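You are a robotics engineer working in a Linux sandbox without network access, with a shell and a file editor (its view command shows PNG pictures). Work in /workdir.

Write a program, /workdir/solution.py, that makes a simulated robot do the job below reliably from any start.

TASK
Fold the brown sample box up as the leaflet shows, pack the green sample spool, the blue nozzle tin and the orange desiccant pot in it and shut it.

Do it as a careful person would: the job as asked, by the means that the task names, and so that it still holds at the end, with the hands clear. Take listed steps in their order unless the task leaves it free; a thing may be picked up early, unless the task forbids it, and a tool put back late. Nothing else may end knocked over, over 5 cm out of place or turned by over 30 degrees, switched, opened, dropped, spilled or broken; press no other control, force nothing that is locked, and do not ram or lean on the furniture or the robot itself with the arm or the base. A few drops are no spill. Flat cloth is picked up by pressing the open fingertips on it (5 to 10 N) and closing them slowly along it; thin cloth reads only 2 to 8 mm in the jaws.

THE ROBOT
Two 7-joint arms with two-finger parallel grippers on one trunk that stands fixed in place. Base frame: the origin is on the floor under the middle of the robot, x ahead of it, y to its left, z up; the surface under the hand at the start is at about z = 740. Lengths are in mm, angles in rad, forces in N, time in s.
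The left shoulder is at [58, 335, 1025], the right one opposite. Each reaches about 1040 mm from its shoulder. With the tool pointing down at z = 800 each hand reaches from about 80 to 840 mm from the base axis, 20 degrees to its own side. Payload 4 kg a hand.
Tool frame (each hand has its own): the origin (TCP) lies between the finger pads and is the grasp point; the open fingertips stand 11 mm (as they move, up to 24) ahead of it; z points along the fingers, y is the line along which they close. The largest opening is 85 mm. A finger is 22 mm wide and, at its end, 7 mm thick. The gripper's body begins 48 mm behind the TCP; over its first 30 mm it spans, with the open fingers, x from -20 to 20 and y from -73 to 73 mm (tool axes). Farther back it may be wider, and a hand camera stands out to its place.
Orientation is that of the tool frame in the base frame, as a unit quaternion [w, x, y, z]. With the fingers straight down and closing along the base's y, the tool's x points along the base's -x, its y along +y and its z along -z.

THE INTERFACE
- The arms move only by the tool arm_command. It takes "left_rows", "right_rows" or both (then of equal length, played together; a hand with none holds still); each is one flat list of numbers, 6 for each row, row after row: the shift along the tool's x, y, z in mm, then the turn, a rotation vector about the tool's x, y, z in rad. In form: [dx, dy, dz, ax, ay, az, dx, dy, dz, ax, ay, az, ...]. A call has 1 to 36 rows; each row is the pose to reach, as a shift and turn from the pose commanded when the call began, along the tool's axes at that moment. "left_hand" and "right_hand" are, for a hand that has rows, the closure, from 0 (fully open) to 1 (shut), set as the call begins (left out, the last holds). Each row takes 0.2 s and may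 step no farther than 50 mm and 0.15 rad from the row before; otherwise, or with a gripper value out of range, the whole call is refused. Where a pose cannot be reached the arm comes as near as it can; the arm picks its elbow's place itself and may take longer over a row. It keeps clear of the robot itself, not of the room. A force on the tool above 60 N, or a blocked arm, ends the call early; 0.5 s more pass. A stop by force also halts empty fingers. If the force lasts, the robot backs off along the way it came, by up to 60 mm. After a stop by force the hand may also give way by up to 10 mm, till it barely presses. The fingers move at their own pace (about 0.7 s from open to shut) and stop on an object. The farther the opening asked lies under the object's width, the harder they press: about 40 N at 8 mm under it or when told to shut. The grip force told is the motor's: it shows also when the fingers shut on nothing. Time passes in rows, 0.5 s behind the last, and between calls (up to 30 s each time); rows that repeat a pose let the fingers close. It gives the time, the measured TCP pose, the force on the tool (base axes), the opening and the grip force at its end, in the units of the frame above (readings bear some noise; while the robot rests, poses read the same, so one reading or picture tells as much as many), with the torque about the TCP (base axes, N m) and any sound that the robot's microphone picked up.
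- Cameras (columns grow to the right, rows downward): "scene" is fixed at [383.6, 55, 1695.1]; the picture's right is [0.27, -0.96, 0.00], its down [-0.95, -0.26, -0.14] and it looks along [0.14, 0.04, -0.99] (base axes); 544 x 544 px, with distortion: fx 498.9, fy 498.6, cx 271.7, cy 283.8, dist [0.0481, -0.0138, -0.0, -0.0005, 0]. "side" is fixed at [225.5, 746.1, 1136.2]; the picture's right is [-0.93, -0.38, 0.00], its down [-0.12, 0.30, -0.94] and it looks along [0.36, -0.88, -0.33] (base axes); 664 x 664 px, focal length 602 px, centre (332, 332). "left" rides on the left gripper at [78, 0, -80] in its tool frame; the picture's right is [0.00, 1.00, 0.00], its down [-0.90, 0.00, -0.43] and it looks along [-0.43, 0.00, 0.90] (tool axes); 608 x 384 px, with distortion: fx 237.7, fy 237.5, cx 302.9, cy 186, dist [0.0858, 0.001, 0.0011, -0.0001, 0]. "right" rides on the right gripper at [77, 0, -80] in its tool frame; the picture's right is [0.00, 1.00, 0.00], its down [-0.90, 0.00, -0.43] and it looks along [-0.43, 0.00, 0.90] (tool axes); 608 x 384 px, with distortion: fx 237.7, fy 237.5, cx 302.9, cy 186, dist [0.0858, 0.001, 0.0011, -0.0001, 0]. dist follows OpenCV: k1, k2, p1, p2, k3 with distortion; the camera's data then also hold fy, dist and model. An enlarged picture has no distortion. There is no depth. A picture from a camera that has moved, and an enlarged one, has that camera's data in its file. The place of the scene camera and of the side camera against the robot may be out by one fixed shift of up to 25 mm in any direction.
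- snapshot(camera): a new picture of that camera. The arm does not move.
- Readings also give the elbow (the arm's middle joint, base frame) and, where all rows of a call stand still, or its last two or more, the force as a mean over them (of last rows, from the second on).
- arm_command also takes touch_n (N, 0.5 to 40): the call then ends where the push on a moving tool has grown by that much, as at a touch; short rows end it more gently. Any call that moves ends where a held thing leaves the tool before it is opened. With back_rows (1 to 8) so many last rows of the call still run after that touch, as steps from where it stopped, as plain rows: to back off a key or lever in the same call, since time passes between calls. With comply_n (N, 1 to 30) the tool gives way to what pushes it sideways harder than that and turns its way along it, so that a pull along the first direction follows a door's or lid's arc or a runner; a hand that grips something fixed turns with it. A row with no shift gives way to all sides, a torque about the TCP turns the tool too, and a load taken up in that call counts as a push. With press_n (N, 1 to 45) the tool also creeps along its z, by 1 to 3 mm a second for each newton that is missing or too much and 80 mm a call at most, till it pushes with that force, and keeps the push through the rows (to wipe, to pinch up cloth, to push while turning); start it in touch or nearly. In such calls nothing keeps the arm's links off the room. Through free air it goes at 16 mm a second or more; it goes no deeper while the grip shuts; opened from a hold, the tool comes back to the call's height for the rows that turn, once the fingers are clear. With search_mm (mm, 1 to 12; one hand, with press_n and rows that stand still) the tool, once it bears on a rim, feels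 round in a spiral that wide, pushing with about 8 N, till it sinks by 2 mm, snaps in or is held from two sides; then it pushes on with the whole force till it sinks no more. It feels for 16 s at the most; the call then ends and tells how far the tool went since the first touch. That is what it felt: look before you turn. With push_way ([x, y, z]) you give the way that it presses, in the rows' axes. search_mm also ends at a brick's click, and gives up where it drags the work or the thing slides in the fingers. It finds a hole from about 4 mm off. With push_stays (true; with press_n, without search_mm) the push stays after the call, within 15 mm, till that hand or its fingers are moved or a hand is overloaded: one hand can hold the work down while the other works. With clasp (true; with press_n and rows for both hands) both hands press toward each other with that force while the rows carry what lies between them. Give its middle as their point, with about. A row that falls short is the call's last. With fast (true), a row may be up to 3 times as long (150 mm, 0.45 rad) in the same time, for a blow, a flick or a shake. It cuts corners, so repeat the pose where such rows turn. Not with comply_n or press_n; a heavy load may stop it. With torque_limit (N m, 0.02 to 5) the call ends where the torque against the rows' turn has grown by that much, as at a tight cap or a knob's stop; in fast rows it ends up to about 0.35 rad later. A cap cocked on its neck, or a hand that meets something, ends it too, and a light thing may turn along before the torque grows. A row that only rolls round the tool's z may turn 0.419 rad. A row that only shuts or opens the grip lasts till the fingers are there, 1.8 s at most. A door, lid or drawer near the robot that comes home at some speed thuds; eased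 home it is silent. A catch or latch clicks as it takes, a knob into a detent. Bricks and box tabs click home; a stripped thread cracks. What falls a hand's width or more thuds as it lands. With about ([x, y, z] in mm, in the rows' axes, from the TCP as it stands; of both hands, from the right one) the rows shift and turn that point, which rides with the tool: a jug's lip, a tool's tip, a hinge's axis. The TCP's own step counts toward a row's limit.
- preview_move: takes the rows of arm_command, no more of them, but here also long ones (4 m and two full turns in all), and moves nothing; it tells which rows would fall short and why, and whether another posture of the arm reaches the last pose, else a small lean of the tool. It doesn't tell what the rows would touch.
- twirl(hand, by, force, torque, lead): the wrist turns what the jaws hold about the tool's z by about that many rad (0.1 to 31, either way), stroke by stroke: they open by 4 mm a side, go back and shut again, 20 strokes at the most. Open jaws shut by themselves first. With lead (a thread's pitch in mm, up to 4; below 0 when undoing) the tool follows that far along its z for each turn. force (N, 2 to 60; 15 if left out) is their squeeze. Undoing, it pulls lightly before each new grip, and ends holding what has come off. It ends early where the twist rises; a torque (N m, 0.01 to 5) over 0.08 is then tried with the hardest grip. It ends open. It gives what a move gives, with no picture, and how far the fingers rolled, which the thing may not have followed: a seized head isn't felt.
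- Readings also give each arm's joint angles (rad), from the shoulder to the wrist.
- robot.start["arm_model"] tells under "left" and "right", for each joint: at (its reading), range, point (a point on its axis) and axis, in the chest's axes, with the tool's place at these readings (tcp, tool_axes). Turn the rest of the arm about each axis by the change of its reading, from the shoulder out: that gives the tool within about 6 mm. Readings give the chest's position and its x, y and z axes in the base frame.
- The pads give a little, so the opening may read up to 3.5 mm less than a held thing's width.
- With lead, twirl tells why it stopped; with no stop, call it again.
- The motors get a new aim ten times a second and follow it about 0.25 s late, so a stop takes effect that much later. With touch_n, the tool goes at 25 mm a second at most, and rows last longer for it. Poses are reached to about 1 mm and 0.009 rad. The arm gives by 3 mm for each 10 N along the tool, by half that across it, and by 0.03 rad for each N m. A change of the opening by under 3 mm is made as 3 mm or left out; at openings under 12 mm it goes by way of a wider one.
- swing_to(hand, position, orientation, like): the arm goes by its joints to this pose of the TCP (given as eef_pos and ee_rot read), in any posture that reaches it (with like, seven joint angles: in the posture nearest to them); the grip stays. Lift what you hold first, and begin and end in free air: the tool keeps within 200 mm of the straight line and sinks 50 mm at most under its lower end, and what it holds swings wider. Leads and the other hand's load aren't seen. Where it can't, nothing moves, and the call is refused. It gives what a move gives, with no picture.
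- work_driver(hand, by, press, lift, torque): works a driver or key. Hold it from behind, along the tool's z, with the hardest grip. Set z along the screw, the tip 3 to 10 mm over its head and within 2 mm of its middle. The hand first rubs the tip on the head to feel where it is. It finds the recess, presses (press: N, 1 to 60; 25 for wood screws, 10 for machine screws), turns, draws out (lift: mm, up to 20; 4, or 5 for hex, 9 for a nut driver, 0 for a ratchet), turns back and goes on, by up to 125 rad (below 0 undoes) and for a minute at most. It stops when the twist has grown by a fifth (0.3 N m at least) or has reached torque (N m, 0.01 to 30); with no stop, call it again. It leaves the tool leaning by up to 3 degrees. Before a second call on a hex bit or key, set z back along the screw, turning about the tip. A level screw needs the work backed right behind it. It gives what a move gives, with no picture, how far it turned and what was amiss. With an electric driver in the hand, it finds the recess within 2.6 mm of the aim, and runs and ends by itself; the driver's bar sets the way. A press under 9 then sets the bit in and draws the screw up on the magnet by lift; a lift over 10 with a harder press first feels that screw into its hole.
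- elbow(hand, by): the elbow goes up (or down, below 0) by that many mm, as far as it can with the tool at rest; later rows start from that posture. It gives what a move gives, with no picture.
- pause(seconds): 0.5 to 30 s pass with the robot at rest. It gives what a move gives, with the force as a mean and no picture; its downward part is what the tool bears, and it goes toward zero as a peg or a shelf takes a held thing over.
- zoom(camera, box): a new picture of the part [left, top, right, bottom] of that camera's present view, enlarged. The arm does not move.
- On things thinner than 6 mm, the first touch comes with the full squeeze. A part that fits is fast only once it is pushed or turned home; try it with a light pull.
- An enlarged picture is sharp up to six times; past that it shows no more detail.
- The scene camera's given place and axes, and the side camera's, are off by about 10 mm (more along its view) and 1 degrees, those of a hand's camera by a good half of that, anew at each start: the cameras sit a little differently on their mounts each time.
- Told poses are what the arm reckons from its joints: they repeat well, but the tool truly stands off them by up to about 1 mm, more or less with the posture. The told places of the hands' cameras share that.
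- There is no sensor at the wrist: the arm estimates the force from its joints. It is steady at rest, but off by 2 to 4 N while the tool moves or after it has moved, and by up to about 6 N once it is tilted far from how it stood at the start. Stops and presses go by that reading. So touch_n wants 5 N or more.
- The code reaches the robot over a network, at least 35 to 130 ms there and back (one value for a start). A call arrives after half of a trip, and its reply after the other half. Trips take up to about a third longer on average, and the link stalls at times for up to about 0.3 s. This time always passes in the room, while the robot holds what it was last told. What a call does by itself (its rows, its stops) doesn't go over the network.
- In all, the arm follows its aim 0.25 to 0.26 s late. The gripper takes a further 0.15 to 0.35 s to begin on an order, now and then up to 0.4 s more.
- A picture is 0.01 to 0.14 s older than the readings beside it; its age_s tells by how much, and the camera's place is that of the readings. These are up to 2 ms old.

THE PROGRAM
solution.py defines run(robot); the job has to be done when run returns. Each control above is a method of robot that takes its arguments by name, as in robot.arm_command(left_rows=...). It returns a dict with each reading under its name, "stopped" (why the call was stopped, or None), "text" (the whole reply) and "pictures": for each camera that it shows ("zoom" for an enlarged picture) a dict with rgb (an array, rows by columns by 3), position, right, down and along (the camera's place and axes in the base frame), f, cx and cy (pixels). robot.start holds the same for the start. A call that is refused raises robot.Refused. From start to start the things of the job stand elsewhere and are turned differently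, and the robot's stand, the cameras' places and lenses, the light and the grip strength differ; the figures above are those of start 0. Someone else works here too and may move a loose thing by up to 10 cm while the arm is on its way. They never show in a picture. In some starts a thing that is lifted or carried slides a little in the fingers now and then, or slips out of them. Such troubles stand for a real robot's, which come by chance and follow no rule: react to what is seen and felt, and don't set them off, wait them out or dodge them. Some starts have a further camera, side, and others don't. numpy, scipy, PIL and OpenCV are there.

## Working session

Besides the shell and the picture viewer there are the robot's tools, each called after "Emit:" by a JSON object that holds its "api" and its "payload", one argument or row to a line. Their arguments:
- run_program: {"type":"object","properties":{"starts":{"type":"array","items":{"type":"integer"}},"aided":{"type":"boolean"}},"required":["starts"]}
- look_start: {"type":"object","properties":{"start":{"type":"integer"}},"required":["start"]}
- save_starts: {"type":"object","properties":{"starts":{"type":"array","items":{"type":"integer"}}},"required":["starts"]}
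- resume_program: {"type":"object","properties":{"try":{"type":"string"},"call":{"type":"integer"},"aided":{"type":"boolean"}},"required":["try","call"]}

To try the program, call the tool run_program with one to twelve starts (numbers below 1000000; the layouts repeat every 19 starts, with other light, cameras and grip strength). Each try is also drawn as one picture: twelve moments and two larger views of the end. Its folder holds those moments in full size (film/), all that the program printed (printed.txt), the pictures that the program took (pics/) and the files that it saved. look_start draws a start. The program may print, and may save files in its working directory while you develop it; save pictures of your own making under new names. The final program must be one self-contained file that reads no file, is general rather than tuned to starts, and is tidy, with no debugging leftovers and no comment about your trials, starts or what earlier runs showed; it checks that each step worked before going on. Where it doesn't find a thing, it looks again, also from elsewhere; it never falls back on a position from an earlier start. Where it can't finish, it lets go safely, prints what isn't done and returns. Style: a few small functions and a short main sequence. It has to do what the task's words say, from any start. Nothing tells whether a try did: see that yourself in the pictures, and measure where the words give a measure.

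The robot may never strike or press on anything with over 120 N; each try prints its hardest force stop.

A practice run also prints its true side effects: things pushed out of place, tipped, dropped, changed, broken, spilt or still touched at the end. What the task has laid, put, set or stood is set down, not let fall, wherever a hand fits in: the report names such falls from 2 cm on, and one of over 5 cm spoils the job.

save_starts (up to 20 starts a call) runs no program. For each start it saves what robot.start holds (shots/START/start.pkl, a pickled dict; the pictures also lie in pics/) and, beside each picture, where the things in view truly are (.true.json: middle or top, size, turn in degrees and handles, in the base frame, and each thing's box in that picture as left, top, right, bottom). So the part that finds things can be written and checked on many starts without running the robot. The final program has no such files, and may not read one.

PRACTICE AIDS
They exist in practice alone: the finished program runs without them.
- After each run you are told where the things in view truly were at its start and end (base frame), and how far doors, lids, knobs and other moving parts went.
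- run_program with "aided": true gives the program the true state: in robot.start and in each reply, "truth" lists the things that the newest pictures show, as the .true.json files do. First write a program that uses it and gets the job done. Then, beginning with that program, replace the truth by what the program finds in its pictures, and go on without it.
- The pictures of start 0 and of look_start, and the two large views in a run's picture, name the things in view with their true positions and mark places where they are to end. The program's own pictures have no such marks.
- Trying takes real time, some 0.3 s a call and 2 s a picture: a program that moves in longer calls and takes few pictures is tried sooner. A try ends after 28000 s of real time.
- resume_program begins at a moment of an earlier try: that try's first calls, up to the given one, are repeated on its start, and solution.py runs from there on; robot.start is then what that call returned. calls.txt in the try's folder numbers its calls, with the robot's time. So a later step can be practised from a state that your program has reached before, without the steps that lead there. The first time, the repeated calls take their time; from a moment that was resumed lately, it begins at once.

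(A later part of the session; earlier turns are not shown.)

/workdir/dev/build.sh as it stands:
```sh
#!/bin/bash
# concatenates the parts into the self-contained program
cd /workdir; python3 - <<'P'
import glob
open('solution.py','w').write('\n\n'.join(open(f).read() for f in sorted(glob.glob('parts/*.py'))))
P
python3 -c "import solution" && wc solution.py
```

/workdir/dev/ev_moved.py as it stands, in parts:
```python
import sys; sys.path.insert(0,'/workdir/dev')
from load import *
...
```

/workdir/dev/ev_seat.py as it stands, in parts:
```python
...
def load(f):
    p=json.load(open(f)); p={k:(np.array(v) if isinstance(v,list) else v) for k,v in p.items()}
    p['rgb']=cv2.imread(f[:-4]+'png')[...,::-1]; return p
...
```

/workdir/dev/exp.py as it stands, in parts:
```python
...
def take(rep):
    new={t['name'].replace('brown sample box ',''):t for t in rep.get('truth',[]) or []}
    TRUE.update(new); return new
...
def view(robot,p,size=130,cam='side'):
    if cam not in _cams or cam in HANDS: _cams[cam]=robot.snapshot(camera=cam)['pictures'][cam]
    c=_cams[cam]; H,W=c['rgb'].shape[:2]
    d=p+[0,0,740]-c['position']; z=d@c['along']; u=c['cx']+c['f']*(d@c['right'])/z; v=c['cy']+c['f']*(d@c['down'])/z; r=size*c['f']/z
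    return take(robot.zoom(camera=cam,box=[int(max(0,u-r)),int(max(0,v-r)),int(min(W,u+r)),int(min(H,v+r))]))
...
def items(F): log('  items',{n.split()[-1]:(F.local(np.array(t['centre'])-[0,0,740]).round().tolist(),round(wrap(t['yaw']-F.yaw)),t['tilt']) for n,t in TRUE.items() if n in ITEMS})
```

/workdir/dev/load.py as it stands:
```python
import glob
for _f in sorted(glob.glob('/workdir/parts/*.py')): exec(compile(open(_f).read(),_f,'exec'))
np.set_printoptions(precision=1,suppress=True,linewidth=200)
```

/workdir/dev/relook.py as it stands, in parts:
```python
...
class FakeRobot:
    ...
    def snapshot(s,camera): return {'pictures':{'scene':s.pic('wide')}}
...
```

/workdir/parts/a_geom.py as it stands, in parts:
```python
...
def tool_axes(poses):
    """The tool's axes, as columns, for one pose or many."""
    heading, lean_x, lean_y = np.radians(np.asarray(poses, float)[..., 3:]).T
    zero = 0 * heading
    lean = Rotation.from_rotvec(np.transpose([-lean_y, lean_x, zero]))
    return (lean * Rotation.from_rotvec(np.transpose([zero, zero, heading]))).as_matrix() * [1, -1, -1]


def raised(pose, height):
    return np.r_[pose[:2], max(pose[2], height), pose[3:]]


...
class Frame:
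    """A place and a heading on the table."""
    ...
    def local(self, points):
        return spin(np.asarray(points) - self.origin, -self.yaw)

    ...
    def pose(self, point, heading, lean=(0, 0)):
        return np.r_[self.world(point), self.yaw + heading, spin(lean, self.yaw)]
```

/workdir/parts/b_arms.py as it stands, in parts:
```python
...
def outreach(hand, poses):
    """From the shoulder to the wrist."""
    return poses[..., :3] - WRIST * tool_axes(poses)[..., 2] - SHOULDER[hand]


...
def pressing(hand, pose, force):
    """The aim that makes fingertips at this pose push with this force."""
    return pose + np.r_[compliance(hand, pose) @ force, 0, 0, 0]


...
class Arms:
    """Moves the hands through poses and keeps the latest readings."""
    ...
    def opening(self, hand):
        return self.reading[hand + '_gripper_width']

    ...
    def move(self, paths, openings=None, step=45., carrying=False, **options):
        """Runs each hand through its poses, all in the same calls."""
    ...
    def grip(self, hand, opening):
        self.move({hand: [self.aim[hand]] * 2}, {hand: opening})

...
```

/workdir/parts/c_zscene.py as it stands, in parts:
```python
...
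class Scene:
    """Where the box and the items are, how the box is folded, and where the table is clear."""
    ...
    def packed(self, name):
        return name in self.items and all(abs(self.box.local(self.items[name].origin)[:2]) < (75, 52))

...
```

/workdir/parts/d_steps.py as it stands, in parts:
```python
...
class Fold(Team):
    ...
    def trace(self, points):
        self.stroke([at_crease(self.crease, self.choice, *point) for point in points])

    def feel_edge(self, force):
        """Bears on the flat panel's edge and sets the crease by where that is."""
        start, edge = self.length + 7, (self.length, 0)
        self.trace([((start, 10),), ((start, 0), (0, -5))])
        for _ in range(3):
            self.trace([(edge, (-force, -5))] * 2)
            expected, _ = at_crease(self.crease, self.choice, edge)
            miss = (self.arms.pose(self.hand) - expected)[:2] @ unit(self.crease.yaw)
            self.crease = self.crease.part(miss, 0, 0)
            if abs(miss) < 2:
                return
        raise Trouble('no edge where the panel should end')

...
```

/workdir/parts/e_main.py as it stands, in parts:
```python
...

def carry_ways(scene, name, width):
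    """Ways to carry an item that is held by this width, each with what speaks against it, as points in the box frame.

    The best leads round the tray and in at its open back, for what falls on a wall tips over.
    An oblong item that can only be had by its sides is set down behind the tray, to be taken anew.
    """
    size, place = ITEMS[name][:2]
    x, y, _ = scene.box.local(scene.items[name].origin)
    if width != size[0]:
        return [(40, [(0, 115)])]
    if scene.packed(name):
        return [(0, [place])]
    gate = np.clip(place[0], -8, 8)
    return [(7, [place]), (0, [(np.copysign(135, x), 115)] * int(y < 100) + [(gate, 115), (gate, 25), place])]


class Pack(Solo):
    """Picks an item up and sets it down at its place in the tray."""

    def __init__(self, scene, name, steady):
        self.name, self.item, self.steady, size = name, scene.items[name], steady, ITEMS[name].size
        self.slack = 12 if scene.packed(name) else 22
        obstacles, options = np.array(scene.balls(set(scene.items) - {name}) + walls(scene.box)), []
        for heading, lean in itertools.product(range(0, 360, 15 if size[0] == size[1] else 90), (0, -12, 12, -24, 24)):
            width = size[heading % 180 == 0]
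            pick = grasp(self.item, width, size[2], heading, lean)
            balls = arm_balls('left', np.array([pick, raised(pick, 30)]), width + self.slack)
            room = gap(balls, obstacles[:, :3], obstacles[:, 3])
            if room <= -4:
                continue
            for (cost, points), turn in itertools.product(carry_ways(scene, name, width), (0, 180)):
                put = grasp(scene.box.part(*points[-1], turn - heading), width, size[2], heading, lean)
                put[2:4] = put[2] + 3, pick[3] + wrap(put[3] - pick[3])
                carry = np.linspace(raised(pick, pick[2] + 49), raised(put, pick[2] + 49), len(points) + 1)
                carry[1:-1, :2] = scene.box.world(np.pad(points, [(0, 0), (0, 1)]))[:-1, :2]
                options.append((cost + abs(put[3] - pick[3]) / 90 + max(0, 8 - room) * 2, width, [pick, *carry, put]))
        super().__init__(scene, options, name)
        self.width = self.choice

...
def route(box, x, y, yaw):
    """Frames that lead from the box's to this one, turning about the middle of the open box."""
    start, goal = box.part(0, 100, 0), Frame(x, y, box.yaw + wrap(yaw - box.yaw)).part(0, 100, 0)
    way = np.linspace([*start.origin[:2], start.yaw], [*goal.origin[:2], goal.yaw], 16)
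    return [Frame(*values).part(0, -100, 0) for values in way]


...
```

Emit:
{"api": "resume_program", "payload": {
  "try": "116_start83",
  "call": 198,
  "aided": true
}}

```text
start 83: the program crashed; ended at 387 s after 6 calls; force stops 0; side effects: kit pot is still touched; picture: runs/119_start83/film.png
truly, at the start (base frame, mm): brown sample box middle [601.0, -5.0, 741.0], turned -81.0 degrees; green sample spool middle [617.0, 187.0, 752.0], turned 175.0 degrees; brown sample box inside top [603.0, -5.0, 743.0], turned -81.0 degrees; blue nozzle tin middle [484.0, -224.0, 750.0], turned 10.0 degrees; orange desiccant pot middle [632.0, -207.0, 754.0], turned 23.0 degrees; brown sample box left front ear middle [494.0, 92.0, 741.0], turned to -0.0 degrees (shut 90.0, open 0.0); brown sample box left side middle [584.0, 106.0, 741.0], turned to 0.0 degrees (shut 90.0, open 0.0); brown sample box left back ear middle [672.0, 119.0, 741.0], turned to 0.0 degrees (shut 90.0, open 0.0); brown sample box front wall middle [513.0, -19.0, 741.0], turned to -0.0 degrees (shut 90.0, open 0.0); brown sample box wall top middle [489.0, -22.0, 741.0], turned to -0.0 degrees (shut 90.0, open 0.0); brown sample box inner wall middle [466.0, -26.0, 741.0], turned to 0.0 degrees (shut 90.0, open 0.0); brown sample box back wall middle [690.0, 8.0, 741.0], turned to -0.0 degrees (shut 90.0, open 0.0); brown sample box right front ear middle [528.0, -130.0, 741.0], turned to -0.0 degrees (shut 90.0, open 0.0); brown sample box left lid wing middle [761.0, 123.0, 741.0], turned to 0.0 degrees (shut 90.0, open 0.0); brown sample box right side middle [618.0, -116.0, 741.0], turned to 0.0 degrees (shut 90.0, open 0.0); brown sample box lid middle [774.0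, 21.0, 741.0], turned to -0.0 degrees (shut 90.0, open 0.0)
truly, at the end (base frame, mm): brown sample box middle [603.0, -5.0, 741.0], turned -82.0 degrees; green sample spool middle [606.0, 45.0, 755.0], turned 169.0 degrees; brown sample box inside top [604.0, -4.0, 743.0], turned -82.0 degrees; blue nozzle tin middle [616.0, -54.0, 753.0], turned 8.0 degrees; orange desiccant pot middle [721.0, -27.0, 790.0], turned 21.0 degrees; brown sample box right back ear middle [680.0, -62.0, 762.0], turned to 84.4 degrees (shut 90.0, open 0.0); brown sample box back wall middle [692.0, 9.0, 741.0], turned to 0.0 degrees (shut 90.0, open 0.0); brown sample box lid middle [775.0, 21.0, 741.0], turned to -0.0 degrees (shut 90.0, open 0.0); brown sample box right lid wing middle [793.0, -80.0, 742.0], turned to 0.0 degrees (shut 90.0, open 0.0); brown sample box left back ear middle [660.0, 73.0, 762.0], turned to 84.0 degrees (shut 90.0, open 0.0); brown sample box right side middle [616.0, -95.0, 762.0], turned to 89.9 degrees (shut 90.0, open 0.0); brown sample box lid flap middle [854.0, 33.0, 741.0], turned to -0.0 degrees (shut 90.0, open 0.0); brown sample box left lid wing middle [763.0, 122.0, 742.0], turned to 0.0 degrees (shut 90.0, open 0.0); brown sample box left side middle [589.0, 86.0, 762.0], turned to 90.2 degrees (shut 90.0, open 0.0); brown sample box wall top middle [537.0, -14.0, 782.0], turned to 94.0 degrees (shut 90.0, open 0.0); brown sample box inner wall middle [541.0, -14.0, 762.0], turned to 85.0 degrees (shut 90.0, open 0.0)
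truly, parts that move: brown sample box left front ear turns from 90 (shut) to 0 (open) degrees: -0 at the start, -56.1 to 142.8 on the way, 89.5 at the end; brown sample box left side turns from 90 (shut) to 0 (open) degrees: 0 at the start, 0 to 153.7 on the way, 90.2 at the end; brown sample box left back ear turns from 90 (shut) to 0 (open) degrees: 0 at the start, -56 to 144 on the way, 84 at the end; brown sample box front wall turns from 90 (shut) to 0 (open) degrees: -0 at the start, -0.1 to 90.9 on the way, 89.3 at the end; brown sample box wall top turns from 90 (shut) to 0 (open) degrees: -0 at the start, -0 to 97.7 on the way, 94 at the end; brown sample box inner wall turns from 90 (shut) to 0 (open) degrees: 0 at the start, 0 to 108.5 on the way, 85 at the end; brown sample box back wall turns from 90 (shut) to 0 (open) degrees: -0 at the start, -0.6 to 0.3 on the way, 0 at the end; brown sample box right front ear turns from 90 (shut) to 0 (open) degrees: -0 at the start, -42.1 to 145.1 on the way, 89.5 at the end
start t381.9 [ 630.3 -205.6    2.6  -75.     0.3   -0. ] F [-0.3 -1.1 -0.3] w 34.5 34.9 None [0.14, 0.95, -0.14, 1.3, 0.14, 0.91, -1.62]
    pot (array([  1.5,  -0.3, -11.4]), 0)
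 t382.9 [ 630.1 -206.3   52.2  -75.     0.4   -0. ] F [-2.2  0.1 -0.4] w 34.5 34.4 None [0.14, 0.88, -0.14, 1.27, 0.13, 1.01, -1.61]
    pot (array([  1.9,  -0.3, -10.8]), 0)
 t384.6 [ 735.9 -121.6   52.4  -76.5    0.4   -0. ] F [-1.5 -0.6 -0.1] w 34.8 35.3 None [0.28, 1.24, -0.1, 0.45, 0.09, 1.46, -1.66]
    pot (array([ 7.7, -0.3,  1.4]), 0)
Traceback (most recent call last):
  File "solution.py", line 16, in run
    A.move({h:[p]},step=30); show(A,h,''); pot()
    ~~~~~~^^^^^^^^^^^^^^^^^
  File "/workdir/parts/b_arms.py", line 135, in move
    raise Trouble('a pose is out of reach')
load.Trouble: a pose is out of reach
```

Emit:
{"api": "resume_program", "payload": {
  "try": "116_start84",
  "call": 258
}}

```text
start 84: the program ran to its end; ended at 517 s after 2 calls; force stops 0; side effects: kit box lid is still touched; picture: runs/120_start84/film.png
truly, at the start (base frame, mm): brown sample box middle [595.0, 10.0, 742.0], turned 0.0 degrees; green sample spool middle [362.0, 5.0, 752.0], turned 90.0 degrees; brown sample box inside top [595.0, 12.0, 743.0], turned 0.0 degrees; blue nozzle tin middle [411.0, -289.0, 750.0], turned -151.0 degrees; orange desiccant pot middle [367.0, -93.0, 754.0], turned 97.0 degrees; brown sample box left back ear middle [483.0, 99.0, 742.0], turned to 0.0 degrees (shut 90.0, open 0.0); brown sample box left side middle [483.0, 10.0, 742.0], turned to -0.0 degrees (shut 90.0, open 0.0); brown sample box left lid wing middle [493.0, 187.0, 743.0], turned to 0.0 degrees (shut 90.0, open 0.0); brown sample box back wall middle [595.0, 100.0, 742.0], turned to 0.5 degrees (shut 90.0, open 0.0); brown sample box left front ear middle [483.0, -82.0, 742.0], turned to 0.0 degrees (shut 90.0, open 0.0); brown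 sample box lid middle [595.0, 184.0, 743.0], turned to 0.2 degrees (shut 90.0, open 0.0); brown sample box front wall middle [595.0, -80.0, 742.0], turned to 0.0 degrees (shut 90.0, open 0.0); brown sample box wall top middle [595.0, -104.0, 742.0], turned to 0.0 degrees (shut 90.0, open 0.0); brown sample box lid flap middle [595.0, 264.0, 744.0], turned to -0.0 degrees (shut 90.0, open 0.0); brown sample box inner wall middle [595.0, -127.0, 742.0], turned to 0.0 degrees (shut 90.0, open 0.0); brown sample box right back ear middle [707.0, 99.0, 742.0], turned to 0.0 degrees (shut 90.0, open 0.0)
truly, at the end (base frame, mm): brown sample box middle [441.0, -64.0, 742.0], turned -12.0 degrees; green sample spool middle [397.0, -44.0, 755.0], turned 78.0 degrees; brown sample box inside top [441.0, -62.0, 743.0], turned -12.0 degrees; blue nozzle tin middle [493.0, -67.0, 753.0], turned -102.0 degrees; orange desiccant pot middle [450.0, -43.0, 757.0], turned 85.0 degrees; brown sample box right lid wing middle [578.0, 87.0, 741.0], turned to 0.3 degrees (shut 90.0, open 0.0); brown sample box lid middle [477.0, 106.0, 741.0], turned to 0.1 degrees (shut 90.0, open 0.0); brown sample box lid flap middle [494.0, 185.0, 741.0], turned to 0.2 degrees (shut 90.0, open 0.0); brown sample box back wall middle [460.0, 24.0, 741.0], turned to -0.1 degrees (shut 90.0, open 0.0); brown sample box right back ear middle [522.0, -13.0, 762.0], turned to 88.3 degrees (shut 90.0, open 0.0); brown sample box left lid wing middle [378.0, 130.0, 741.0], turned to 0.0 degrees (shut 90.0, open 0.0); brown sample box left back ear middle [389.0, 16.0, 762.0], turned to 85.4 degrees (shut 90.0, open 0.0); brown sample box right side middle [531.0, -83.0, 762.0], turned to 89.1 degrees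 (shut 90.0, open 0.0); brown sample box left side middle [352.0, -45.0, 762.0], turned to 90.7 degrees (shut 90.0, open 0.0); brown sample box right front ear middle [492.0, -142.0, 762.0], turned to 89.5 degrees (shut 90.0, open 0.0); brown sample box inner wall middle [428.0, -125.0, 763.0], turned to 89.7 degrees (shut 90.0, open 0.0)
truly, parts that move: brown sample box left back ear turns from 90 (shut) to 0 (open) degrees: 0 at the start, -56.6 to 145.5 on the way, 85.4 at the end; brown sample box left side turns from 90 (shut) to 0 (open) degrees: -0 at the start, -0 to 153.8 on the way, 90.7 at the end; brown sample box left lid wing turns from 90 (shut) to 0 (open) degrees: 0 at the start, 0 to 0 on the way, 0 at the end; brown sample box back wall turns from 90 (shut) to 0 (open) degrees: 0.5 at the start, -0.4 to 0.8 on the way, -0.1 at the end; brown sample box left front ear turns from 90 (shut) to 0 (open) degrees: 0 at the start, -56.6 to 141.4 on the way, 89.5 at the end; brown sample box lid turns from 90 (shut) to 0 (open) degrees: 0.2 at the start, 0 to 0.4 on the way, 0.1 at the end; brown sample box front wall turns from 90 (shut) to 0 (open) degrees: 0 at the start, -0.1 to 90.9 on the way, 89.3 at the end; brown sample box wall top turns from 90 (shut) to 0 (open) degrees: 0 at the start, 0 to 98.5 on the way, 89.3 at the end
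.1]
right_eef_pos: [529.8, 104.2, 767.2]
right_ee_rot: [-0.051, 0.877, -0.473, -0.069]
right_contact_force: [-0.5, -0.9, 27.8]
right_torque: [-0.12, -0.23, 0.18]
right_gripper_width: 0.0
right_gripper_force: 15.2
right_joint angles: [0.63, 1.035, -0.072, 1.105, -0.127, 0.969, -1.587]
right_elbow: [354.9, -121.0, 1240.0]
left joints allow a turn about the tool's z of: [1.571, -6.283]
chest position: [-0.4, -0.1, 1024.9]
chest axes: [[1.0, 0.0, 0.0005], [0.0, 1.0, 0.0001], [-0.0005, -0.0001, 1.0]]
left t516.3 [ 348.   145.8   93.7 -191.6   -0.    -0. ] F [-0.2 -0.4  0.1] w 0.0 20.1 None [0.48, 0.38, -0.11, 2.12, 0.07, 0.65, 2.71]
right t516.3 [528.1 107.9   3.6 -56.7   4.2  -8.9] F [-0.5 -0.9 27.8] w 0.0 15.2 None [0.63, 1.03, -0.07, 1.1, -0.13, 0.97, -1.59]
```

```bash
cd /workdir; cat > solution.py <<'P'
import sys; sys.path.insert(0,'/workdir/dev')
from exp import *
def run(robot):
    A=Arms(robot)
    print(robot.start['text'][:1500].replace('\n',' | '))
    for h in HANDS: print(A.pose(h))
    robot.snapshot(camera='left')
    view(robot,A.pose('left')[:3],150)
P
```

```text
(no output)
```

Emit:
{"api": "resume_program", "payload": {
  "try": "116_start84",
  "call": 259
}}

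```text
start 84: the program ran to its end; ended at 518 s after 3 calls; force stops 1, the hardest at 60 N; side effects: kit box lid is still touched; picture: runs/121_start84/film.png
truly, at the start (base frame, mm): brown sample box middle [595.0, 10.0, 742.0], turned 0.0 degrees; green sample spool middle [362.0, 5.0, 752.0], turned 90.0 degrees; brown sample box inside top [595.0, 12.0, 743.0], turned 0.0 degrees; blue nozzle tin middle [411.0, -289.0, 750.0], turned -151.0 degrees; orange desiccant pot middle [367.0, -93.0, 754.0], turned 97.0 degrees; brown sample box left back ear middle [483.0, 99.0, 742.0], turned to 0.0 degrees (shut 90.0, open 0.0); brown sample box left side middle [483.0, 10.0, 742.0], turned to -0.0 degrees (shut 90.0, open 0.0); brown sample box left lid wing middle [493.0, 187.0, 743.0], turned to 0.0 degrees (shut 90.0, open 0.0); brown sample box back wall middle [595.0, 100.0, 742.0], turned to 0.5 degrees (shut 90.0, open 0.0); brown sample box left front ear middle [483.0, -82.0, 742.0], turned to 0.0 degrees (shut 90.0, open 0.0); brown sample box lid middle [595.0, 184.0, 743.0], turned to 0.2 degrees (shut 90.0, open 0.0); brown sample box front wall middle [595.0, -80.0, 742.0], turned to 0.0 degrees (shut 90.0, open 0.0); brown sample box wall top middle [595.0, -104.0, 742.0], turned to 0.0 degrees (shut 90.0, open 0.0); brown sample box lid flap middle [595.0, 264.0, 744.0], turned to -0.0 degrees (shut 90.0, open 0.0); brown sample box inner wall middle [595.0, -127.0, 742.0], turned to 0.0 degrees (shut 90.0, open 0.0); brown sample box right back ear middle [707.0, 99.0, 742.0], turned to 0.0 degrees (shut 90.0, open 0.0)
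truly, at the end (base frame, mm): brown sample box middle [441.0, -64.0, 742.0], turned -12.0 degrees; green sample spool middle [397.0, -44.0, 755.0], turned 78.0 degrees; brown sample box inside top [441.0, -62.0, 743.0], turned -12.0 degrees; blue nozzle tin middle [493.0, -67.0, 753.0], turned -102.0 degrees; orange desiccant pot middle [450.0, -43.0, 757.0], turned 85.0 degrees; brown sample box left lid wing middle [378.0, 130.0, 742.0], turned to 0.0 degrees (shut 90.0, open 0.0); brown sample box right lid wing middle [578.0, 87.0, 742.0], turned to 0.3 degrees (shut 90.0, open 0.0); brown sample box lid middle [477.0, 106.0, 741.0], turned to 0.1 degrees (shut 90.0, open 0.0); brown sample box lid flap middle [494.0, 185.0, 742.0], turned to 0.2 degrees (shut 90.0, open 0.0); brown sample box back wall middle [460.0, 24.0, 742.0], turned to -0.1 degrees (shut 90.0, open 0.0); brown sample box right back ear middle [522.0, -13.0, 762.0], turned to 88.3 degrees (shut 90.0, open 0.0); brown sample box left back ear middle [389.0, 16.0, 762.0], turned to 85.4 degrees (shut 90.0, open 0.0); brown sample box right side middle [531.0, -83.0, 762.0], turned to 89.1 degrees (shut 90.0, open 0.0); brown sample box left side middle [352.0, -45.0, 762.0], turned to 90.7 degrees (shut 90.0, open 0.0); brown sample box right front ear middle [492.0, -142.0, 762.0], turned to 89.5 degrees (shut 90.0, open 0.0); brown sample box inner wall middle [428.0, -125.0, 762.0], turned to 89.7 degrees (shut 90.0, open 0.0)
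truly, parts that move: brown sample box left back ear turns from 90 (shut) to 0 (open) degrees: 0 at the start, 0 to 85.4 on the way, 85.4 at the end; brown sample box left side turns from 90 (shut) to 0 (open) degrees: -0 at the start, -0 to 90.7 on the way, 90.7 at the end; brown sample box left lid wing turns from 90 (shut) to 0 (open) degrees: 0 at the start, 0 to 0 on the way, 0 at the end; brown sample box back wall turns from 90 (shut) to 0 (open) degrees: 0.5 at the start, -0.1 to 0.5 on the way, -0.1 at the end; brown sample box left front ear turns from 90 (shut) to 0 (open) degrees: 0 at the start, 0 to 0 on the way, 0 at the end; brown sample box lid turns from 90 (shut) to 0 (open) degrees: 0.2 at the start, 0.1 to 0.2 on the way, 0.1 at the end; brown sample box front wall turns from 90 (shut) to 0 (open) degrees: 0 at the start, 0 to 89.3 on the way, 89.3 at the end; brown sample box wall top turns from 90 (shut) to 0 (open) degrees: 0 at the start, 0 to 89.3 on the way, 89.3 at the end
clock: 517.7 | left_eef_pos: [349.3, 146.3, 764.4] | left_ee_rot: [-0.001, 0.101, 0.995, 0.001] | left_contact_force: [0.5, 1.6, 1.7] | left_torque: [0.12, -0.03, 0.11] | left_gripper_width: 9.2 | left_gripper_force: 0.1 | left_joint angles: [0.503, 0.609, -0.08, 2.196, 0.136, 0.342, 2.648] | left_elbow: [272.9, 219.0, 1370.1] | right_eef_pos: [529.5, 103.9, 767.8] | right_ee_rot: [-0.051, 0.876, -0.474, -0.069] | right_contact_force: [-1.0, -1.1, 2.5] | right_torque: [-0.02, -0.06, 0.05] | right_gripper_width: 0.0 | right_gripper_force: 15.2 | right_joint angles: [0.632, 1.031, -0.07, 1.107, -0.129, 0.969, -1.587] | right_elbow: [353.9, -121.0, 1241.0] | left joints allow a turn about the tool's z of: [1.396, -6.283] | right joints allow a turn about the tool's z of: [1.745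, -5.236] | chest position: [0.0, 0.0, 1024.9] | chest axes: [[1.0, 0.0, 0.0001], [0.0, 1.0, 0.0], [-0.0001, 0.0, 1.0]] | stops so far: 1, the hardest at 60 N | stopped in row 3 (left hand): the force on the tool passed its limit at 60 N (the readings are from after the stop); the commanded pose is now the measured one
[ 349.3  146.4    0.4 -191.6    0.1   -0.1]
[527.8 107.6   4.2 -56.8   4.2  -8.9]
```

```bash
cd /workdir; cat > solution.py <<'P'
import sys; sys.path.insert(0,'/workdir/dev')
from exp import *
def run(robot):
    A=Arms(robot); top=A.aim['left'].copy(); top[2]=95; low=pressing('left',raised(top,0),[0,0,-5]); print(low)
    for name,zs in [('10,4',(10,4)),('10,10',(10,10)),('10',(10,)),('10,4',(10,4)),('10,10',(10,10)),('10',(10,)),('14,7,2',(14,7,2))]:
        try: A.move({'left':[raised(top,z) for z in zs]+[low]}); r='ok'
        except Trouble as t: r=str(t)[:80]
        print(name,r,A.pose('left')[:3],A.reading['left_contact_force'],A.opening('left'))
        A.move({'left':[top]*2},{'left':0})
P
cat > /tmp/t.py <<'P'
import sys; sys.path.insert(0,'/workdir/dev')
import load
from load import *
S=Scene(None); S.box=Frame(603,-4,-82); S.top=np.array([[410,-340],[900,330.]]); S.items={SPOOL:Frame(606,45,0),TIN:Frame(616,-54,8),POT:Frame(632,-207,0)}
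rk=load.ranked
def r2(*a):
    P=rk(*a)
    for p in P[:14]: print(round(p.cost,1),p.hand,len(p.path),p.path[0],p.path[-1], np.linalg.norm(outreach(p.hand,p.path),axis=1).max().round())
    return P
load.ranked=r2
Pack(S,POT,False)
P
python3 /tmp/t.py
```

```text
10.7 right 4 [ 632.  -207.     4.1   90.     0.     0. ] [625.5  -5.9   7.1  98.    0.    0. ] 664.0
10.8 right 4 [ 632.  -207.     4.1   75.     0.     0. ] [625.5  -5.9   7.1  98.    0.    0. ] 664.0
10.8 right 4 [ 632.  -207.     4.1  105.     0.     0. ] [625.5  -5.9   7.1  98.    0.    0. ] 664.0
10.9 right 4 [ 632.  -207.     4.1   60.     0.     0. ] [625.5  -5.9   7.1  98.    0.    0. ] 664.0
11.1 right 4 [ 632.  -207.     4.1   45.     0.     0. ] [625.5  -5.9   7.1  98.    0.    0. ] 664.0
11.3 right 4 [ 632.  -207.     4.1  -75.     0.     0. ] [625.5  -5.9   7.1 -82.    0.    0. ] 664.0
11.3 right 4 [ 632.  -207.     4.1  -90.     0.     0. ] [625.5  -5.9   7.1 -82.    0.    0. ] 664.0
11.3 right 4 [ 632.  -207.     4.1   30.     0.     0. ] [625.5  -5.9   7.1  98.    0.    0. ] 664.0
11.3 right 4 [ 632.  -207.     4.1  120.     0.     0. ] [625.5  -5.9   7.1  98.    0.    0. ] 664.0
11.4 right 4 [ 632.  -207.     4.1  -60.     0.     0. ] [625.5  -5.9   7.1 -82.    0.    0. ] 664.0
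11.4 right 4 [ 632.  -207.     4.1   15.     0.     0. ] [625.5  -5.9   7.1  98.    0.    0. ] 664.0
11.6 right 4 [ 632.  -207.     4.1  -45.     0.     0. ] [625.5  -5.9   7.1 -82.    0.    0. ] 664.0
11.6 right 4 [ 632.  -207.     4.1 -105.     0.     0. ] [625.5  -5.9   7.1 -82.    0.    0. ] 664.0
11.6 right 4 [ 632.  -207.     4.1    0.     0.     0. ] [625.5  -5.9   7.1  98.    0.    0. ] 664.0
```

Emit:
{"api": "resume_program", "payload": {
  "try": "116_start84",
  "call": 258
}}

```text
start 84: the program ran to its end; ended at 533 s after 14 calls; force stops 0; side effects: kit box lid is still touched; picture: runs/122_start84/film.png
truly, at the start (base frame, mm): brown sample box middle [595.0, 10.0, 742.0], turned 0.0 degrees; green sample spool middle [362.0, 5.0, 752.0], turned 90.0 degrees; brown sample box inside top [595.0, 12.0, 743.0], turned 0.0 degrees; blue nozzle tin middle [411.0, -289.0, 750.0], turned -151.0 degrees; orange desiccant pot middle [367.0, -93.0, 754.0], turned 97.0 degrees; brown sample box left back ear middle [483.0, 99.0, 742.0], turned to 0.0 degrees (shut 90.0, open 0.0); brown sample box left side middle [483.0, 10.0, 742.0], turned to -0.0 degrees (shut 90.0, open 0.0); brown sample box left lid wing middle [493.0, 187.0, 743.0], turned to 0.0 degrees (shut 90.0, open 0.0); brown sample box back wall middle [595.0, 100.0, 742.0], turned to 0.5 degrees (shut 90.0, open 0.0); brown sample box left front ear middle [483.0, -82.0, 742.0], turned to 0.0 degrees (shut 90.0, open 0.0); brown sample box lid middle [595.0, 184.0, 743.0], turned to 0.2 degrees (shut 90.0, open 0.0); brown sample box front wall middle [595.0, -80.0, 742.0], turned to 0.0 degrees (shut 90.0, open 0.0); brown sample box wall top middle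 [595.0, -104.0, 742.0], turned to 0.0 degrees (shut 90.0, open 0.0); brown sample box lid flap middle [595.0, 264.0, 744.0], turned to -0.0 degrees (shut 90.0, open 0.0); brown sample box inner wall middle [595.0, -127.0, 742.0], turned to 0.0 degrees (shut 90.0, open 0.0); brown sample box right back ear middle [707.0, 99.0, 742.0], turned to 0.0 degrees (shut 90.0, open 0.0)
truly, at the end (base frame, mm): brown sample box middle [441.0, -64.0, 742.0], turned -12.0 degrees; green sample spool middle [397.0, -44.0, 755.0], turned 78.0 degrees; brown sample box inside top [441.0, -62.0, 743.0], turned -12.0 degrees; blue nozzle tin middle [493.0, -67.0, 753.0], turned -102.0 degrees; orange desiccant pot middle [450.0, -43.0, 757.0], turned 85.0 degrees; brown sample box right lid wing middle [578.0, 88.0, 741.0], turned to 0.4 degrees (shut 90.0, open 0.0); brown sample box lid middle [477.0, 106.0, 741.0], turned to 0.1 degrees (shut 90.0, open 0.0); brown sample box lid flap middle [494.0, 185.0, 741.0], turned to 0.2 degrees (shut 90.0, open 0.0); brown sample box back wall middle [460.0, 24.0, 741.0], turned to -0.1 degrees (shut 90.0, open 0.0); brown sample box right back ear middle [522.0, -13.0, 762.0], turned to 88.3 degrees (shut 90.0, open 0.0); brown sample box left lid wing middle [378.0, 130.0, 741.0], turned to 0.0 degrees (shut 90.0, open 0.0); brown sample box left back ear middle [389.0, 16.0, 762.0], turned to 85.4 degrees (shut 90.0, open 0.0); brown sample box left side middle [352.0, -45.0, 762.0], turned to 90.6 degrees (shut 90.0, open 0.0); brown sample box inner wall middle [428.0, -125.0, 763.0], turned to 89.7 degrees (shut 90.0, open 0.0); brown sample box wall top middle [427.0, -129.0, 783.0], turned to 89.3 degrees (shut 90.0, open 0.0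); brown sample box front wall middle [426.0, -132.0, 762.0], turned to 89.3 degrees (shut 90.0, open 0.0)
truly, parts that move: brown sample box left back ear turns from 90 (shut) to 0 (open) degrees: 0 at the start, 0 to 85.4 on the way, 85.4 at the end; brown sample box left side turns from 90 (shut) to 0 (open) degrees: -0 at the start, -0 to 90.7 on the way, 90.6 at the end; brown sample box left lid wing turns from 90 (shut) to 0 (open) degrees: 0 at the start, 0 to 0 on the way, 0 at the end; brown sample box back wall turns from 90 (shut) to 0 (open) degrees: 0.5 at the start, -0.1 to 0.5 on the way, -0.1 at the end; brown sample box left front ear turns from 90 (shut) to 0 (open) degrees: 0 at the start, 0 to 0 on the way, 0 at the end; brown sample box lid turns from 90 (shut) to 0 (open) degrees: 0.2 at the start, 0.1 to 0.2 on the way, 0.1 at the end; brown sample box front wall turns from 90 (shut) to 0 (open) degrees: 0 at the start, 0 to 89.3 on the way, 89.3 at the end; brown sample box wall top turns from 90 (shut) to 0 (open) degrees: 0 at the start, 0 to 89.3 on the way, 89.3 at the end
[ 347.3  146.3   92.8 -191.6   -0.    -0. ]
10,4 ok [347.9 146.5  93.8] [-0.3, -0.7, -1.0] 0.0
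10,10 ok [348.  145.9  93.2] [0.1, 0.1, -1.2] 0.0
10 ok [347.7 145.9  93.1] [0.3, 0.0, -0.9] 0.0
10,4 ok [347.7 146.   93.2] [0.6, -0.3, -0.8] 0.0
10,10 ok [347.1 145.4  93.1] [0.4, 0.3, -0.8] 0.0
10 ok [347.6 145.1  93.4] [0.7, 0.7, 0.3] 0.0
14,7,2 ok [347.5 146.   92.8] [0.1, 0.2, 0.8] 0.0
```

```bash
cd /workdir; grep -n "def raised" -A4 parts/a_geom.py; cat > solution.py <<'P'
import sys; sys.path.insert(0,'/workdir/dev')
from exp import *
def run(robot):
    A=Arms(robot); top=A.aim['left'].copy(); top[2]=95
    at=lambda z:np.r_[top[:2],z,top[3:]]
    low=pressing('left',at(0),[0,0,-5]); print(low)
    for zs in [(10,4),(10,10),(10,),(10,4),(10,10),(10,),(14,7,2),(10,),(10,4)]:
        try: A.move({'left':[at(z) for z in zs]+[low]}); r='ok'
        except Trouble as t: r=str(t)[:80]
        print(zs,r,A.pose('left')[:3],A.reading['left_contact_force'],A.opening('left'))
        A.move({'left':[top]*4},{'left':0})
P
```

```text
70:def raised(pose, height):
71-    return np.r_[pose[:2], max(pose[2], height), pose[3:]]
72-
73-
74-def refine(path, step=45., turn=8.):
```

Emit:
{"api": "resume_program", "payload": {
  "try": "116_start84",
  "call": 258
}}

```text
start 84: the program ran to its end; ended at 546 s after 18 calls; force stops 0; side effects: kit box lid is still touched; picture: runs/123_start84/film.png
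truly, at the start (base frame, mm): brown sample box middle [595.0, 10.0, 742.0], turned 0.0 degrees; green sample spool middle [362.0, 5.0, 752.0], turned 90.0 degrees; brown sample box inside top [595.0, 12.0, 743.0], turned 0.0 degrees; blue nozzle tin middle [411.0, -289.0, 750.0], turned -151.0 degrees; orange desiccant pot middle [367.0, -93.0, 754.0], turned 97.0 degrees; brown sample box left back ear middle [483.0, 99.0, 742.0], turned to 0.0 degrees (shut 90.0, open 0.0); brown sample box left side middle [483.0, 10.0, 742.0], turned to -0.0 degrees (shut 90.0, open 0.0); brown sample box left lid wing middle [493.0, 187.0, 743.0], turned to 0.0 degrees (shut 90.0, open 0.0); brown sample box back wall middle [595.0, 100.0, 742.0], turned to 0.5 degrees (shut 90.0, open 0.0); brown sample box left front ear middle [483.0, -82.0, 742.0], turned to 0.0 degrees (shut 90.0, open 0.0); brown sample box lid middle [595.0, 184.0, 743.0], turned to 0.2 degrees (shut 90.0, open 0.0); brown sample box front wall middle [595.0, -80.0, 742.0], turned to 0.0 degrees (shut 90.0, open 0.0); brown sample box wall top middle [595.0, -104.0, 742.0], turned to 0.0 degrees (shut 90.0, open 0.0); brown sample box lid flap middle [595.0, 264.0, 744.0], turned to -0.0 degrees (shut 90.0, open 0.0); brown sample box inner wall middle [595.0, -127.0, 742.0], turned to 0.0 degrees (shut 90.0, open 0.0); brown sample box right back ear middle [707.0, 99.0, 742.0], turned to 0.0 degrees (shut 90.0, open 0.0)
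truly, at the end (base frame, mm): brown sample box middle [441.0, -64.0, 742.0], turned -12.0 degrees; green sample spool middle [397.0, -44.0, 755.0], turned 78.0 degrees; brown sample box inside top [441.0, -62.0, 743.0], turned -12.0 degrees; blue nozzle tin middle [493.0, -67.0, 753.0], turned -102.0 degrees; orange desiccant pot middle [450.0, -43.0, 757.0], turned 85.0 degrees; brown sample box right lid wing middle [578.0, 88.0, 741.0], turned to 0.4 degrees (shut 90.0, open 0.0); brown sample box lid middle [477.0, 106.0, 741.0], turned to 0.1 degrees (shut 90.0, open 0.0); brown sample box lid flap middle [494.0, 185.0, 741.0], turned to 0.2 degrees (shut 90.0, open 0.0); brown sample box back wall middle [460.0, 24.0, 741.0], turned to -0.1 degrees (shut 90.0, open 0.0); brown sample box right back ear middle [522.0, -13.0, 762.0], turned to 88.3 degrees (shut 90.0, open 0.0); brown sample box left lid wing middle [378.0, 130.0, 741.0], turned to 0.1 degrees (shut 90.0, open 0.0); brown sample box left back ear middle [389.0, 16.0, 762.0], turned to 85.3 degrees (shut 90.0, open 0.0); brown sample box left side middle [352.0, -45.0, 762.0], turned to 90.6 degrees (shut 90.0, open 0.0); brown sample box inner wall middle [428.0, -125.0, 763.0], turned to 89.8 degrees (shut 90.0, open 0.0); brown sample box wall top middle [427.0, -129.0, 783.0], turned to 89.2 degrees (shut 90.0, open 0.0); brown sample box front wall middle [426.0, -132.0, 762.0], turned to 89.3 degrees (shut 90.0, open 0.0)
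truly, parts that move: brown sample box left back ear turns from 90 (shut) to 0 (open) degrees: 0 at the start, 0 to 85.4 on the way, 85.3 at the end; brown sample box left side turns from 90 (shut) to 0 (open) degrees: -0 at the start, -0 to 90.7 on the way, 90.6 at the end; brown sample box left lid wing turns from 90 (shut) to 0 (open) degrees: 0 at the start, 0 to 0.1 on the way, 0.1 at the end; brown sample box back wall turns from 90 (shut) to 0 (open) degrees: 0.5 at the start, -0.1 to 0.5 on the way, -0.1 at the end; brown sample box left front ear turns from 90 (shut) to 0 (open) degrees: 0 at the start, 0 to 0 on the way, 0 at the end; brown sample box lid turns from 90 (shut) to 0 (open) degrees: 0.2 at the start, 0.1 to 0.2 on the way, 0.1 at the end; brown sample box front wall turns from 90 (shut) to 0 (open) degrees: 0 at the start, 0 to 89.3 on the way, 89.3 at the end; brown sample box wall top turns from 90 (shut) to 0 (open) degrees: 0 at the start, 0 to 89.3 on the way, 89.2 at the end
[ 347.3  146.2   -2.1 -191.6   -0.    -0. ]
(10, 4) ok [348.2 145.6   0.2] [0.3, -0.7, 3.1] 0.0
(10, 10) ok [348.4 146.7   0. ] [-1.3, 0.0, 5.0] 0.0
(10,) ok [347.9 145.4   0.1] [0.2, 1.3, 5.8] 0.0
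(10, 4) ok [348.5 145.4   0. ] [0.1, 0.3, 4.9] 0.0
(10, 10) ok [347.4 145.7   0.1] [-1.9, 0.3, 6.2] 0.0
(10,) ok [348.8 145.9  -0.1] [-0.1, 0.3, 5.3] 0.0
(14, 7, 2) ok [348.4 144.9   0.1] [-1.6, 0.6, 5.7] 0.0
(10,) ok [347.8 145.4   0.2] [0.0, 2.3, 7.9] 0.0
(10, 4) ok [348.8 145.4   0. ] [0.6, 0.9, 5.0] 0.0
```

```bash
cd /workdir; python3 - <<'P'
p='parts/d_steps.py'; s=open(p).read()
s=s.replace("self.trace([((start, 10),), ((start, 0), (0, -5))])","self.trace([((start, 10),), ((start, 4),), ((start, 0), (0, -5))])")
open(p,'w').write(s)
p='parts/e_main.py'; s=open(p).read()
old=s[s.index("def carry_ways"):s.index("class Pack")]
new='''LOW, HIGH = 49, 64      # lifts of an item: beside the walls, and over them with room for it to slide in the fingers


def carry_ways(scene, name, width):
    """Ways to carry an item that is held by this width: what speaks against each, its lift and its points in the box.

    The best leads round the tray and in at its open back, for what falls on a wall tips over.
    An oblong item that can only be had by its sides is set down behind the tray, to be taken anew.
    """
    size, place = ITEMS[name][:2]
    x, y, _ = scene.box.local(scene.items[name].origin)
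    if width != size[0]:
        return [(40, HIGH, [(0, 115)])]
    if scene.packed(name):
        return [(0, LOW, [place])]
    gate, corner = np.clip(place[0], -8, 8), [(np.copysign(135, x), 115)] * int(y < 100)
    return [(7, HIGH, [place]), (0, LOW, corner + [(gate, 115), (gate, 25), place])]


'''
s=s.replace(old,new)
s=s.replace("for (cost, points), turn in itertools.product(carry_ways","for (cost, lift, points), turn in itertools.product(carry_ways")
s=s.replace("np.linspace(raised(pick, pick[2] + 49), raised(put, pick[2] + 49), len(points) + 1)","np.linspace(raised(pick, pick[2] + lift), raised(put, pick[2] + lift), len(points) + 1)")
open(p,'w').write(s)
P
dev/build.sh; awk 'length>120' solution.py; grep -n "lettered\|def find_item" solution.py
```

```text
 1464  8612 69640 solution.py
489:def lettered(warm, green, light):
580:         POT: Item((35, 35, 28), (5, 22), white, lettered, prism(disc(17), 28, 28))}
587:def find_item(view, item, likeness, middle, stray):
710:    def find_items(self, view, area=None):
```

```bash
cd /workdir; cp solution.py backup/solution_12b.py; cat > solution.py <<'P'
import sys; sys.path.insert(0,'/workdir/dev')
from exp import *
def run(robot):
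    A=Arms(robot); h='right'
    def pot():
        t=take(robot.snapshot(camera='right')).get('orange desiccant pot'); p=A.pose(h)
        print('    pot',p,t and ((np.array(t['centre'])-[0,0,740]-p[:3])@tool_axes(p),t['tilt'],t['centre']),A.reading['text'][-60:])
    pick=A.aim[h].copy(); put=np.r_[624.2,-6.3,6,-81.6,0,0]
    A.move({h:[raised(pick,pick[2]+64),raised(put,pick[2]+64)]},step=30,carrying=True); pot()
    A.move({h:[raised(put,14),put]},step=30,carrying=True); pot(); print(A.reading['right_contact_force'])
    A.grip(h,47); A.move({h:[raised(put,95)]}); pot()
P
```

```text
(no output)
```

Emit:
{"api": "resume_program", "payload": {
  "try": "116_start83",
  "call": 198,
  "aided": true
}}

```text
start 83: the program ran to its end; ended at 388 s after 7 calls; force stops 0; side effects: none; picture: runs/124_start83/film.png
truly, at the start (base frame, mm): brown sample box middle [601.0, -5.0, 741.0], turned -81.0 degrees; green sample spool middle [617.0, 187.0, 752.0], turned 175.0 degrees; brown sample box inside top [603.0, -5.0, 743.0], turned -81.0 degrees; blue nozzle tin middle [484.0, -224.0, 750.0], turned 10.0 degrees; orange desiccant pot middle [632.0, -207.0, 754.0], turned 23.0 degrees; brown sample box left front ear middle [494.0, 92.0, 741.0], turned to -0.0 degrees (shut 90.0, open 0.0); brown sample box left side middle [584.0, 106.0, 741.0], turned to 0.0 degrees (shut 90.0, open 0.0); brown sample box left back ear middle [672.0, 119.0, 741.0], turned to 0.0 degrees (shut 90.0, open 0.0); brown sample box front wall middle [513.0, -19.0, 741.0], turned to -0.0 degrees (shut 90.0, open 0.0); brown sample box wall top middle [489.0, -22.0, 741.0], turned to -0.0 degrees (shut 90.0, open 0.0); brown sample box inner wall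 middle [466.0, -26.0, 741.0], turned to 0.0 degrees (shut 90.0, open 0.0); brown sample box back wall middle [690.0, 8.0, 741.0], turned to -0.0 degrees (shut 90.0, open 0.0); brown sample box right front ear middle [528.0, -130.0, 741.0], turned to -0.0 degrees (shut 90.0, open 0.0); brown sample box left lid wing middle [761.0, 123.0, 741.0], turned to 0.0 degrees (shut 90.0, open 0.0); brown sample box right side middle [618.0, -116.0, 741.0], turned to 0.0 degrees (shut 90.0, open 0.0); brown sample box lid middle [774.0, 21.0, 741.0], turned to -0.0 degrees (shut 90.0, open 0.0)
truly, at the end (base frame, mm): brown sample box middle [603.0, -5.0, 741.0], turned -82.0 degrees; green sample spool middle [606.0, 45.0, 755.0], turned 169.0 degrees; brown sample box inside top [604.0, -4.0, 743.0], turned -82.0 degrees; blue nozzle tin middle [616.0, -54.0, 753.0], turned 8.0 degrees; orange desiccant pot middle [624.0, -8.0, 757.0], turned 17.0 degrees; brown sample box wall top middle [537.0, -14.0, 782.0], turned to 94.0 degrees (shut 90.0, open 0.0); brown sample box right back ear middle [680.0, -62.0, 762.0], turned to 84.4 degrees (shut 90.0, open 0.0); brown sample box inner wall middle [541.0, -14.0, 762.0], turned to 85.0 degrees (shut 90.0, open 0.0); brown sample box left back ear middle [660.0, 73.0, 762.0], turned to 84.0 degrees (shut 90.0, open 0.0); brown sample box right side middle [616.0, -95.0, 762.0], turned to 89.9 degrees (shut 90.0, open 0.0); brown sample box front wall middle [534.0, -15.0, 762.0], turned to 89.3 degrees (shut 90.0, open 0.0); brown sample box back wall middle [692.0, 9.0, 741.0], turned to 0.0 degrees (shut 90.0, open 0.0); brown sample box left side middle [589.0, 86.0, 762.0], turned to 90.2 degrees (shut 90.0, open 0.0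); brown sample box right front ear middle [547.0, -79.0, 762.0], turned to 89.5 degrees (shut 90.0, open 0.0); brown sample box lid middle [775.0, 21.0, 741.0], turned to -0.0 degrees (shut 90.0, open 0.0); brown sample box right lid wing middle [793.0, -80.0, 742.0], turned to 0.0 degrees (shut 90.0, open 0.0)
truly, parts that move: brown sample box left front ear turns from 90 (shut) to 0 (open) degrees: -0 at the start, -0 to -0 on the way, -0 at the end; brown sample box left side turns from 90 (shut) to 0 (open) degrees: 0 at the start, 0 to 90.2 on the way, 90.2 at the end; brown sample box left back ear turns from 90 (shut) to 0 (open) degrees: 0 at the start, 0 to 84 on the way, 84 at the end; brown sample box front wall turns from 90 (shut) to 0 (open) degrees: -0 at the start, -0 to 89.3 on the way, 89.3 at the end; brown sample box wall top turns from 90 (shut) to 0 (open) degrees: -0 at the start, -0 to 94 on the way, 94 at the end; brown sample box inner wall turns from 90 (shut) to 0 (open) degrees: 0 at the start, 0 to 85 on the way, 85 at the end; brown sample box back wall turns from 90 (shut) to 0 (open) degrees: -0 at the start, -0 to -0 on the way, 0 at the end; brown sample box right front ear turns from 90 (shut) to 0 (open) degrees: -0 at the start, -0 to 89.5 on the way, 89.5 at the end
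    pot [624.1  -6.   66.9 -81.6  -0.    0. ] (array([  2. ,   0.4, -11.1]), 0, [624.0, -8.0, 818.0]) : [[1.0, 0.0001, 0.0], [-0.0001, 1.0, 0.0], [0.0, 0.0, 1.0]]
    pot [624.5  -6.6   6.  -81.6   0.1   0.1] (array([  1.4,  -0.3, -11. ]), 0, [625.0, -8.0, 757.0]) st axes: [[1.0, 0.0, 0.0], [0.0, 1.0, 0.0], [0.0, 0.0, 1.0]]
[-0.4, 0.1, 0.2]
    pot [623.8  -6.5  94.5 -81.6   0.1  -0.1] (array([ 1.7, -0.1, 77.5]), 0, [624.0, -8.0, 757.0]) : [[1.0, 0.0, -0.0001], [0.0, 1.0, 0.0], [0.0001, 0.0, 1.0]]
```

```bash
cd /workdir; dev/build.sh; cmp solution.py backup/solution_12b.py; cp -r parts backup/parts_ctx12b
```

```text
 1464  8612 69640 solution.py
```

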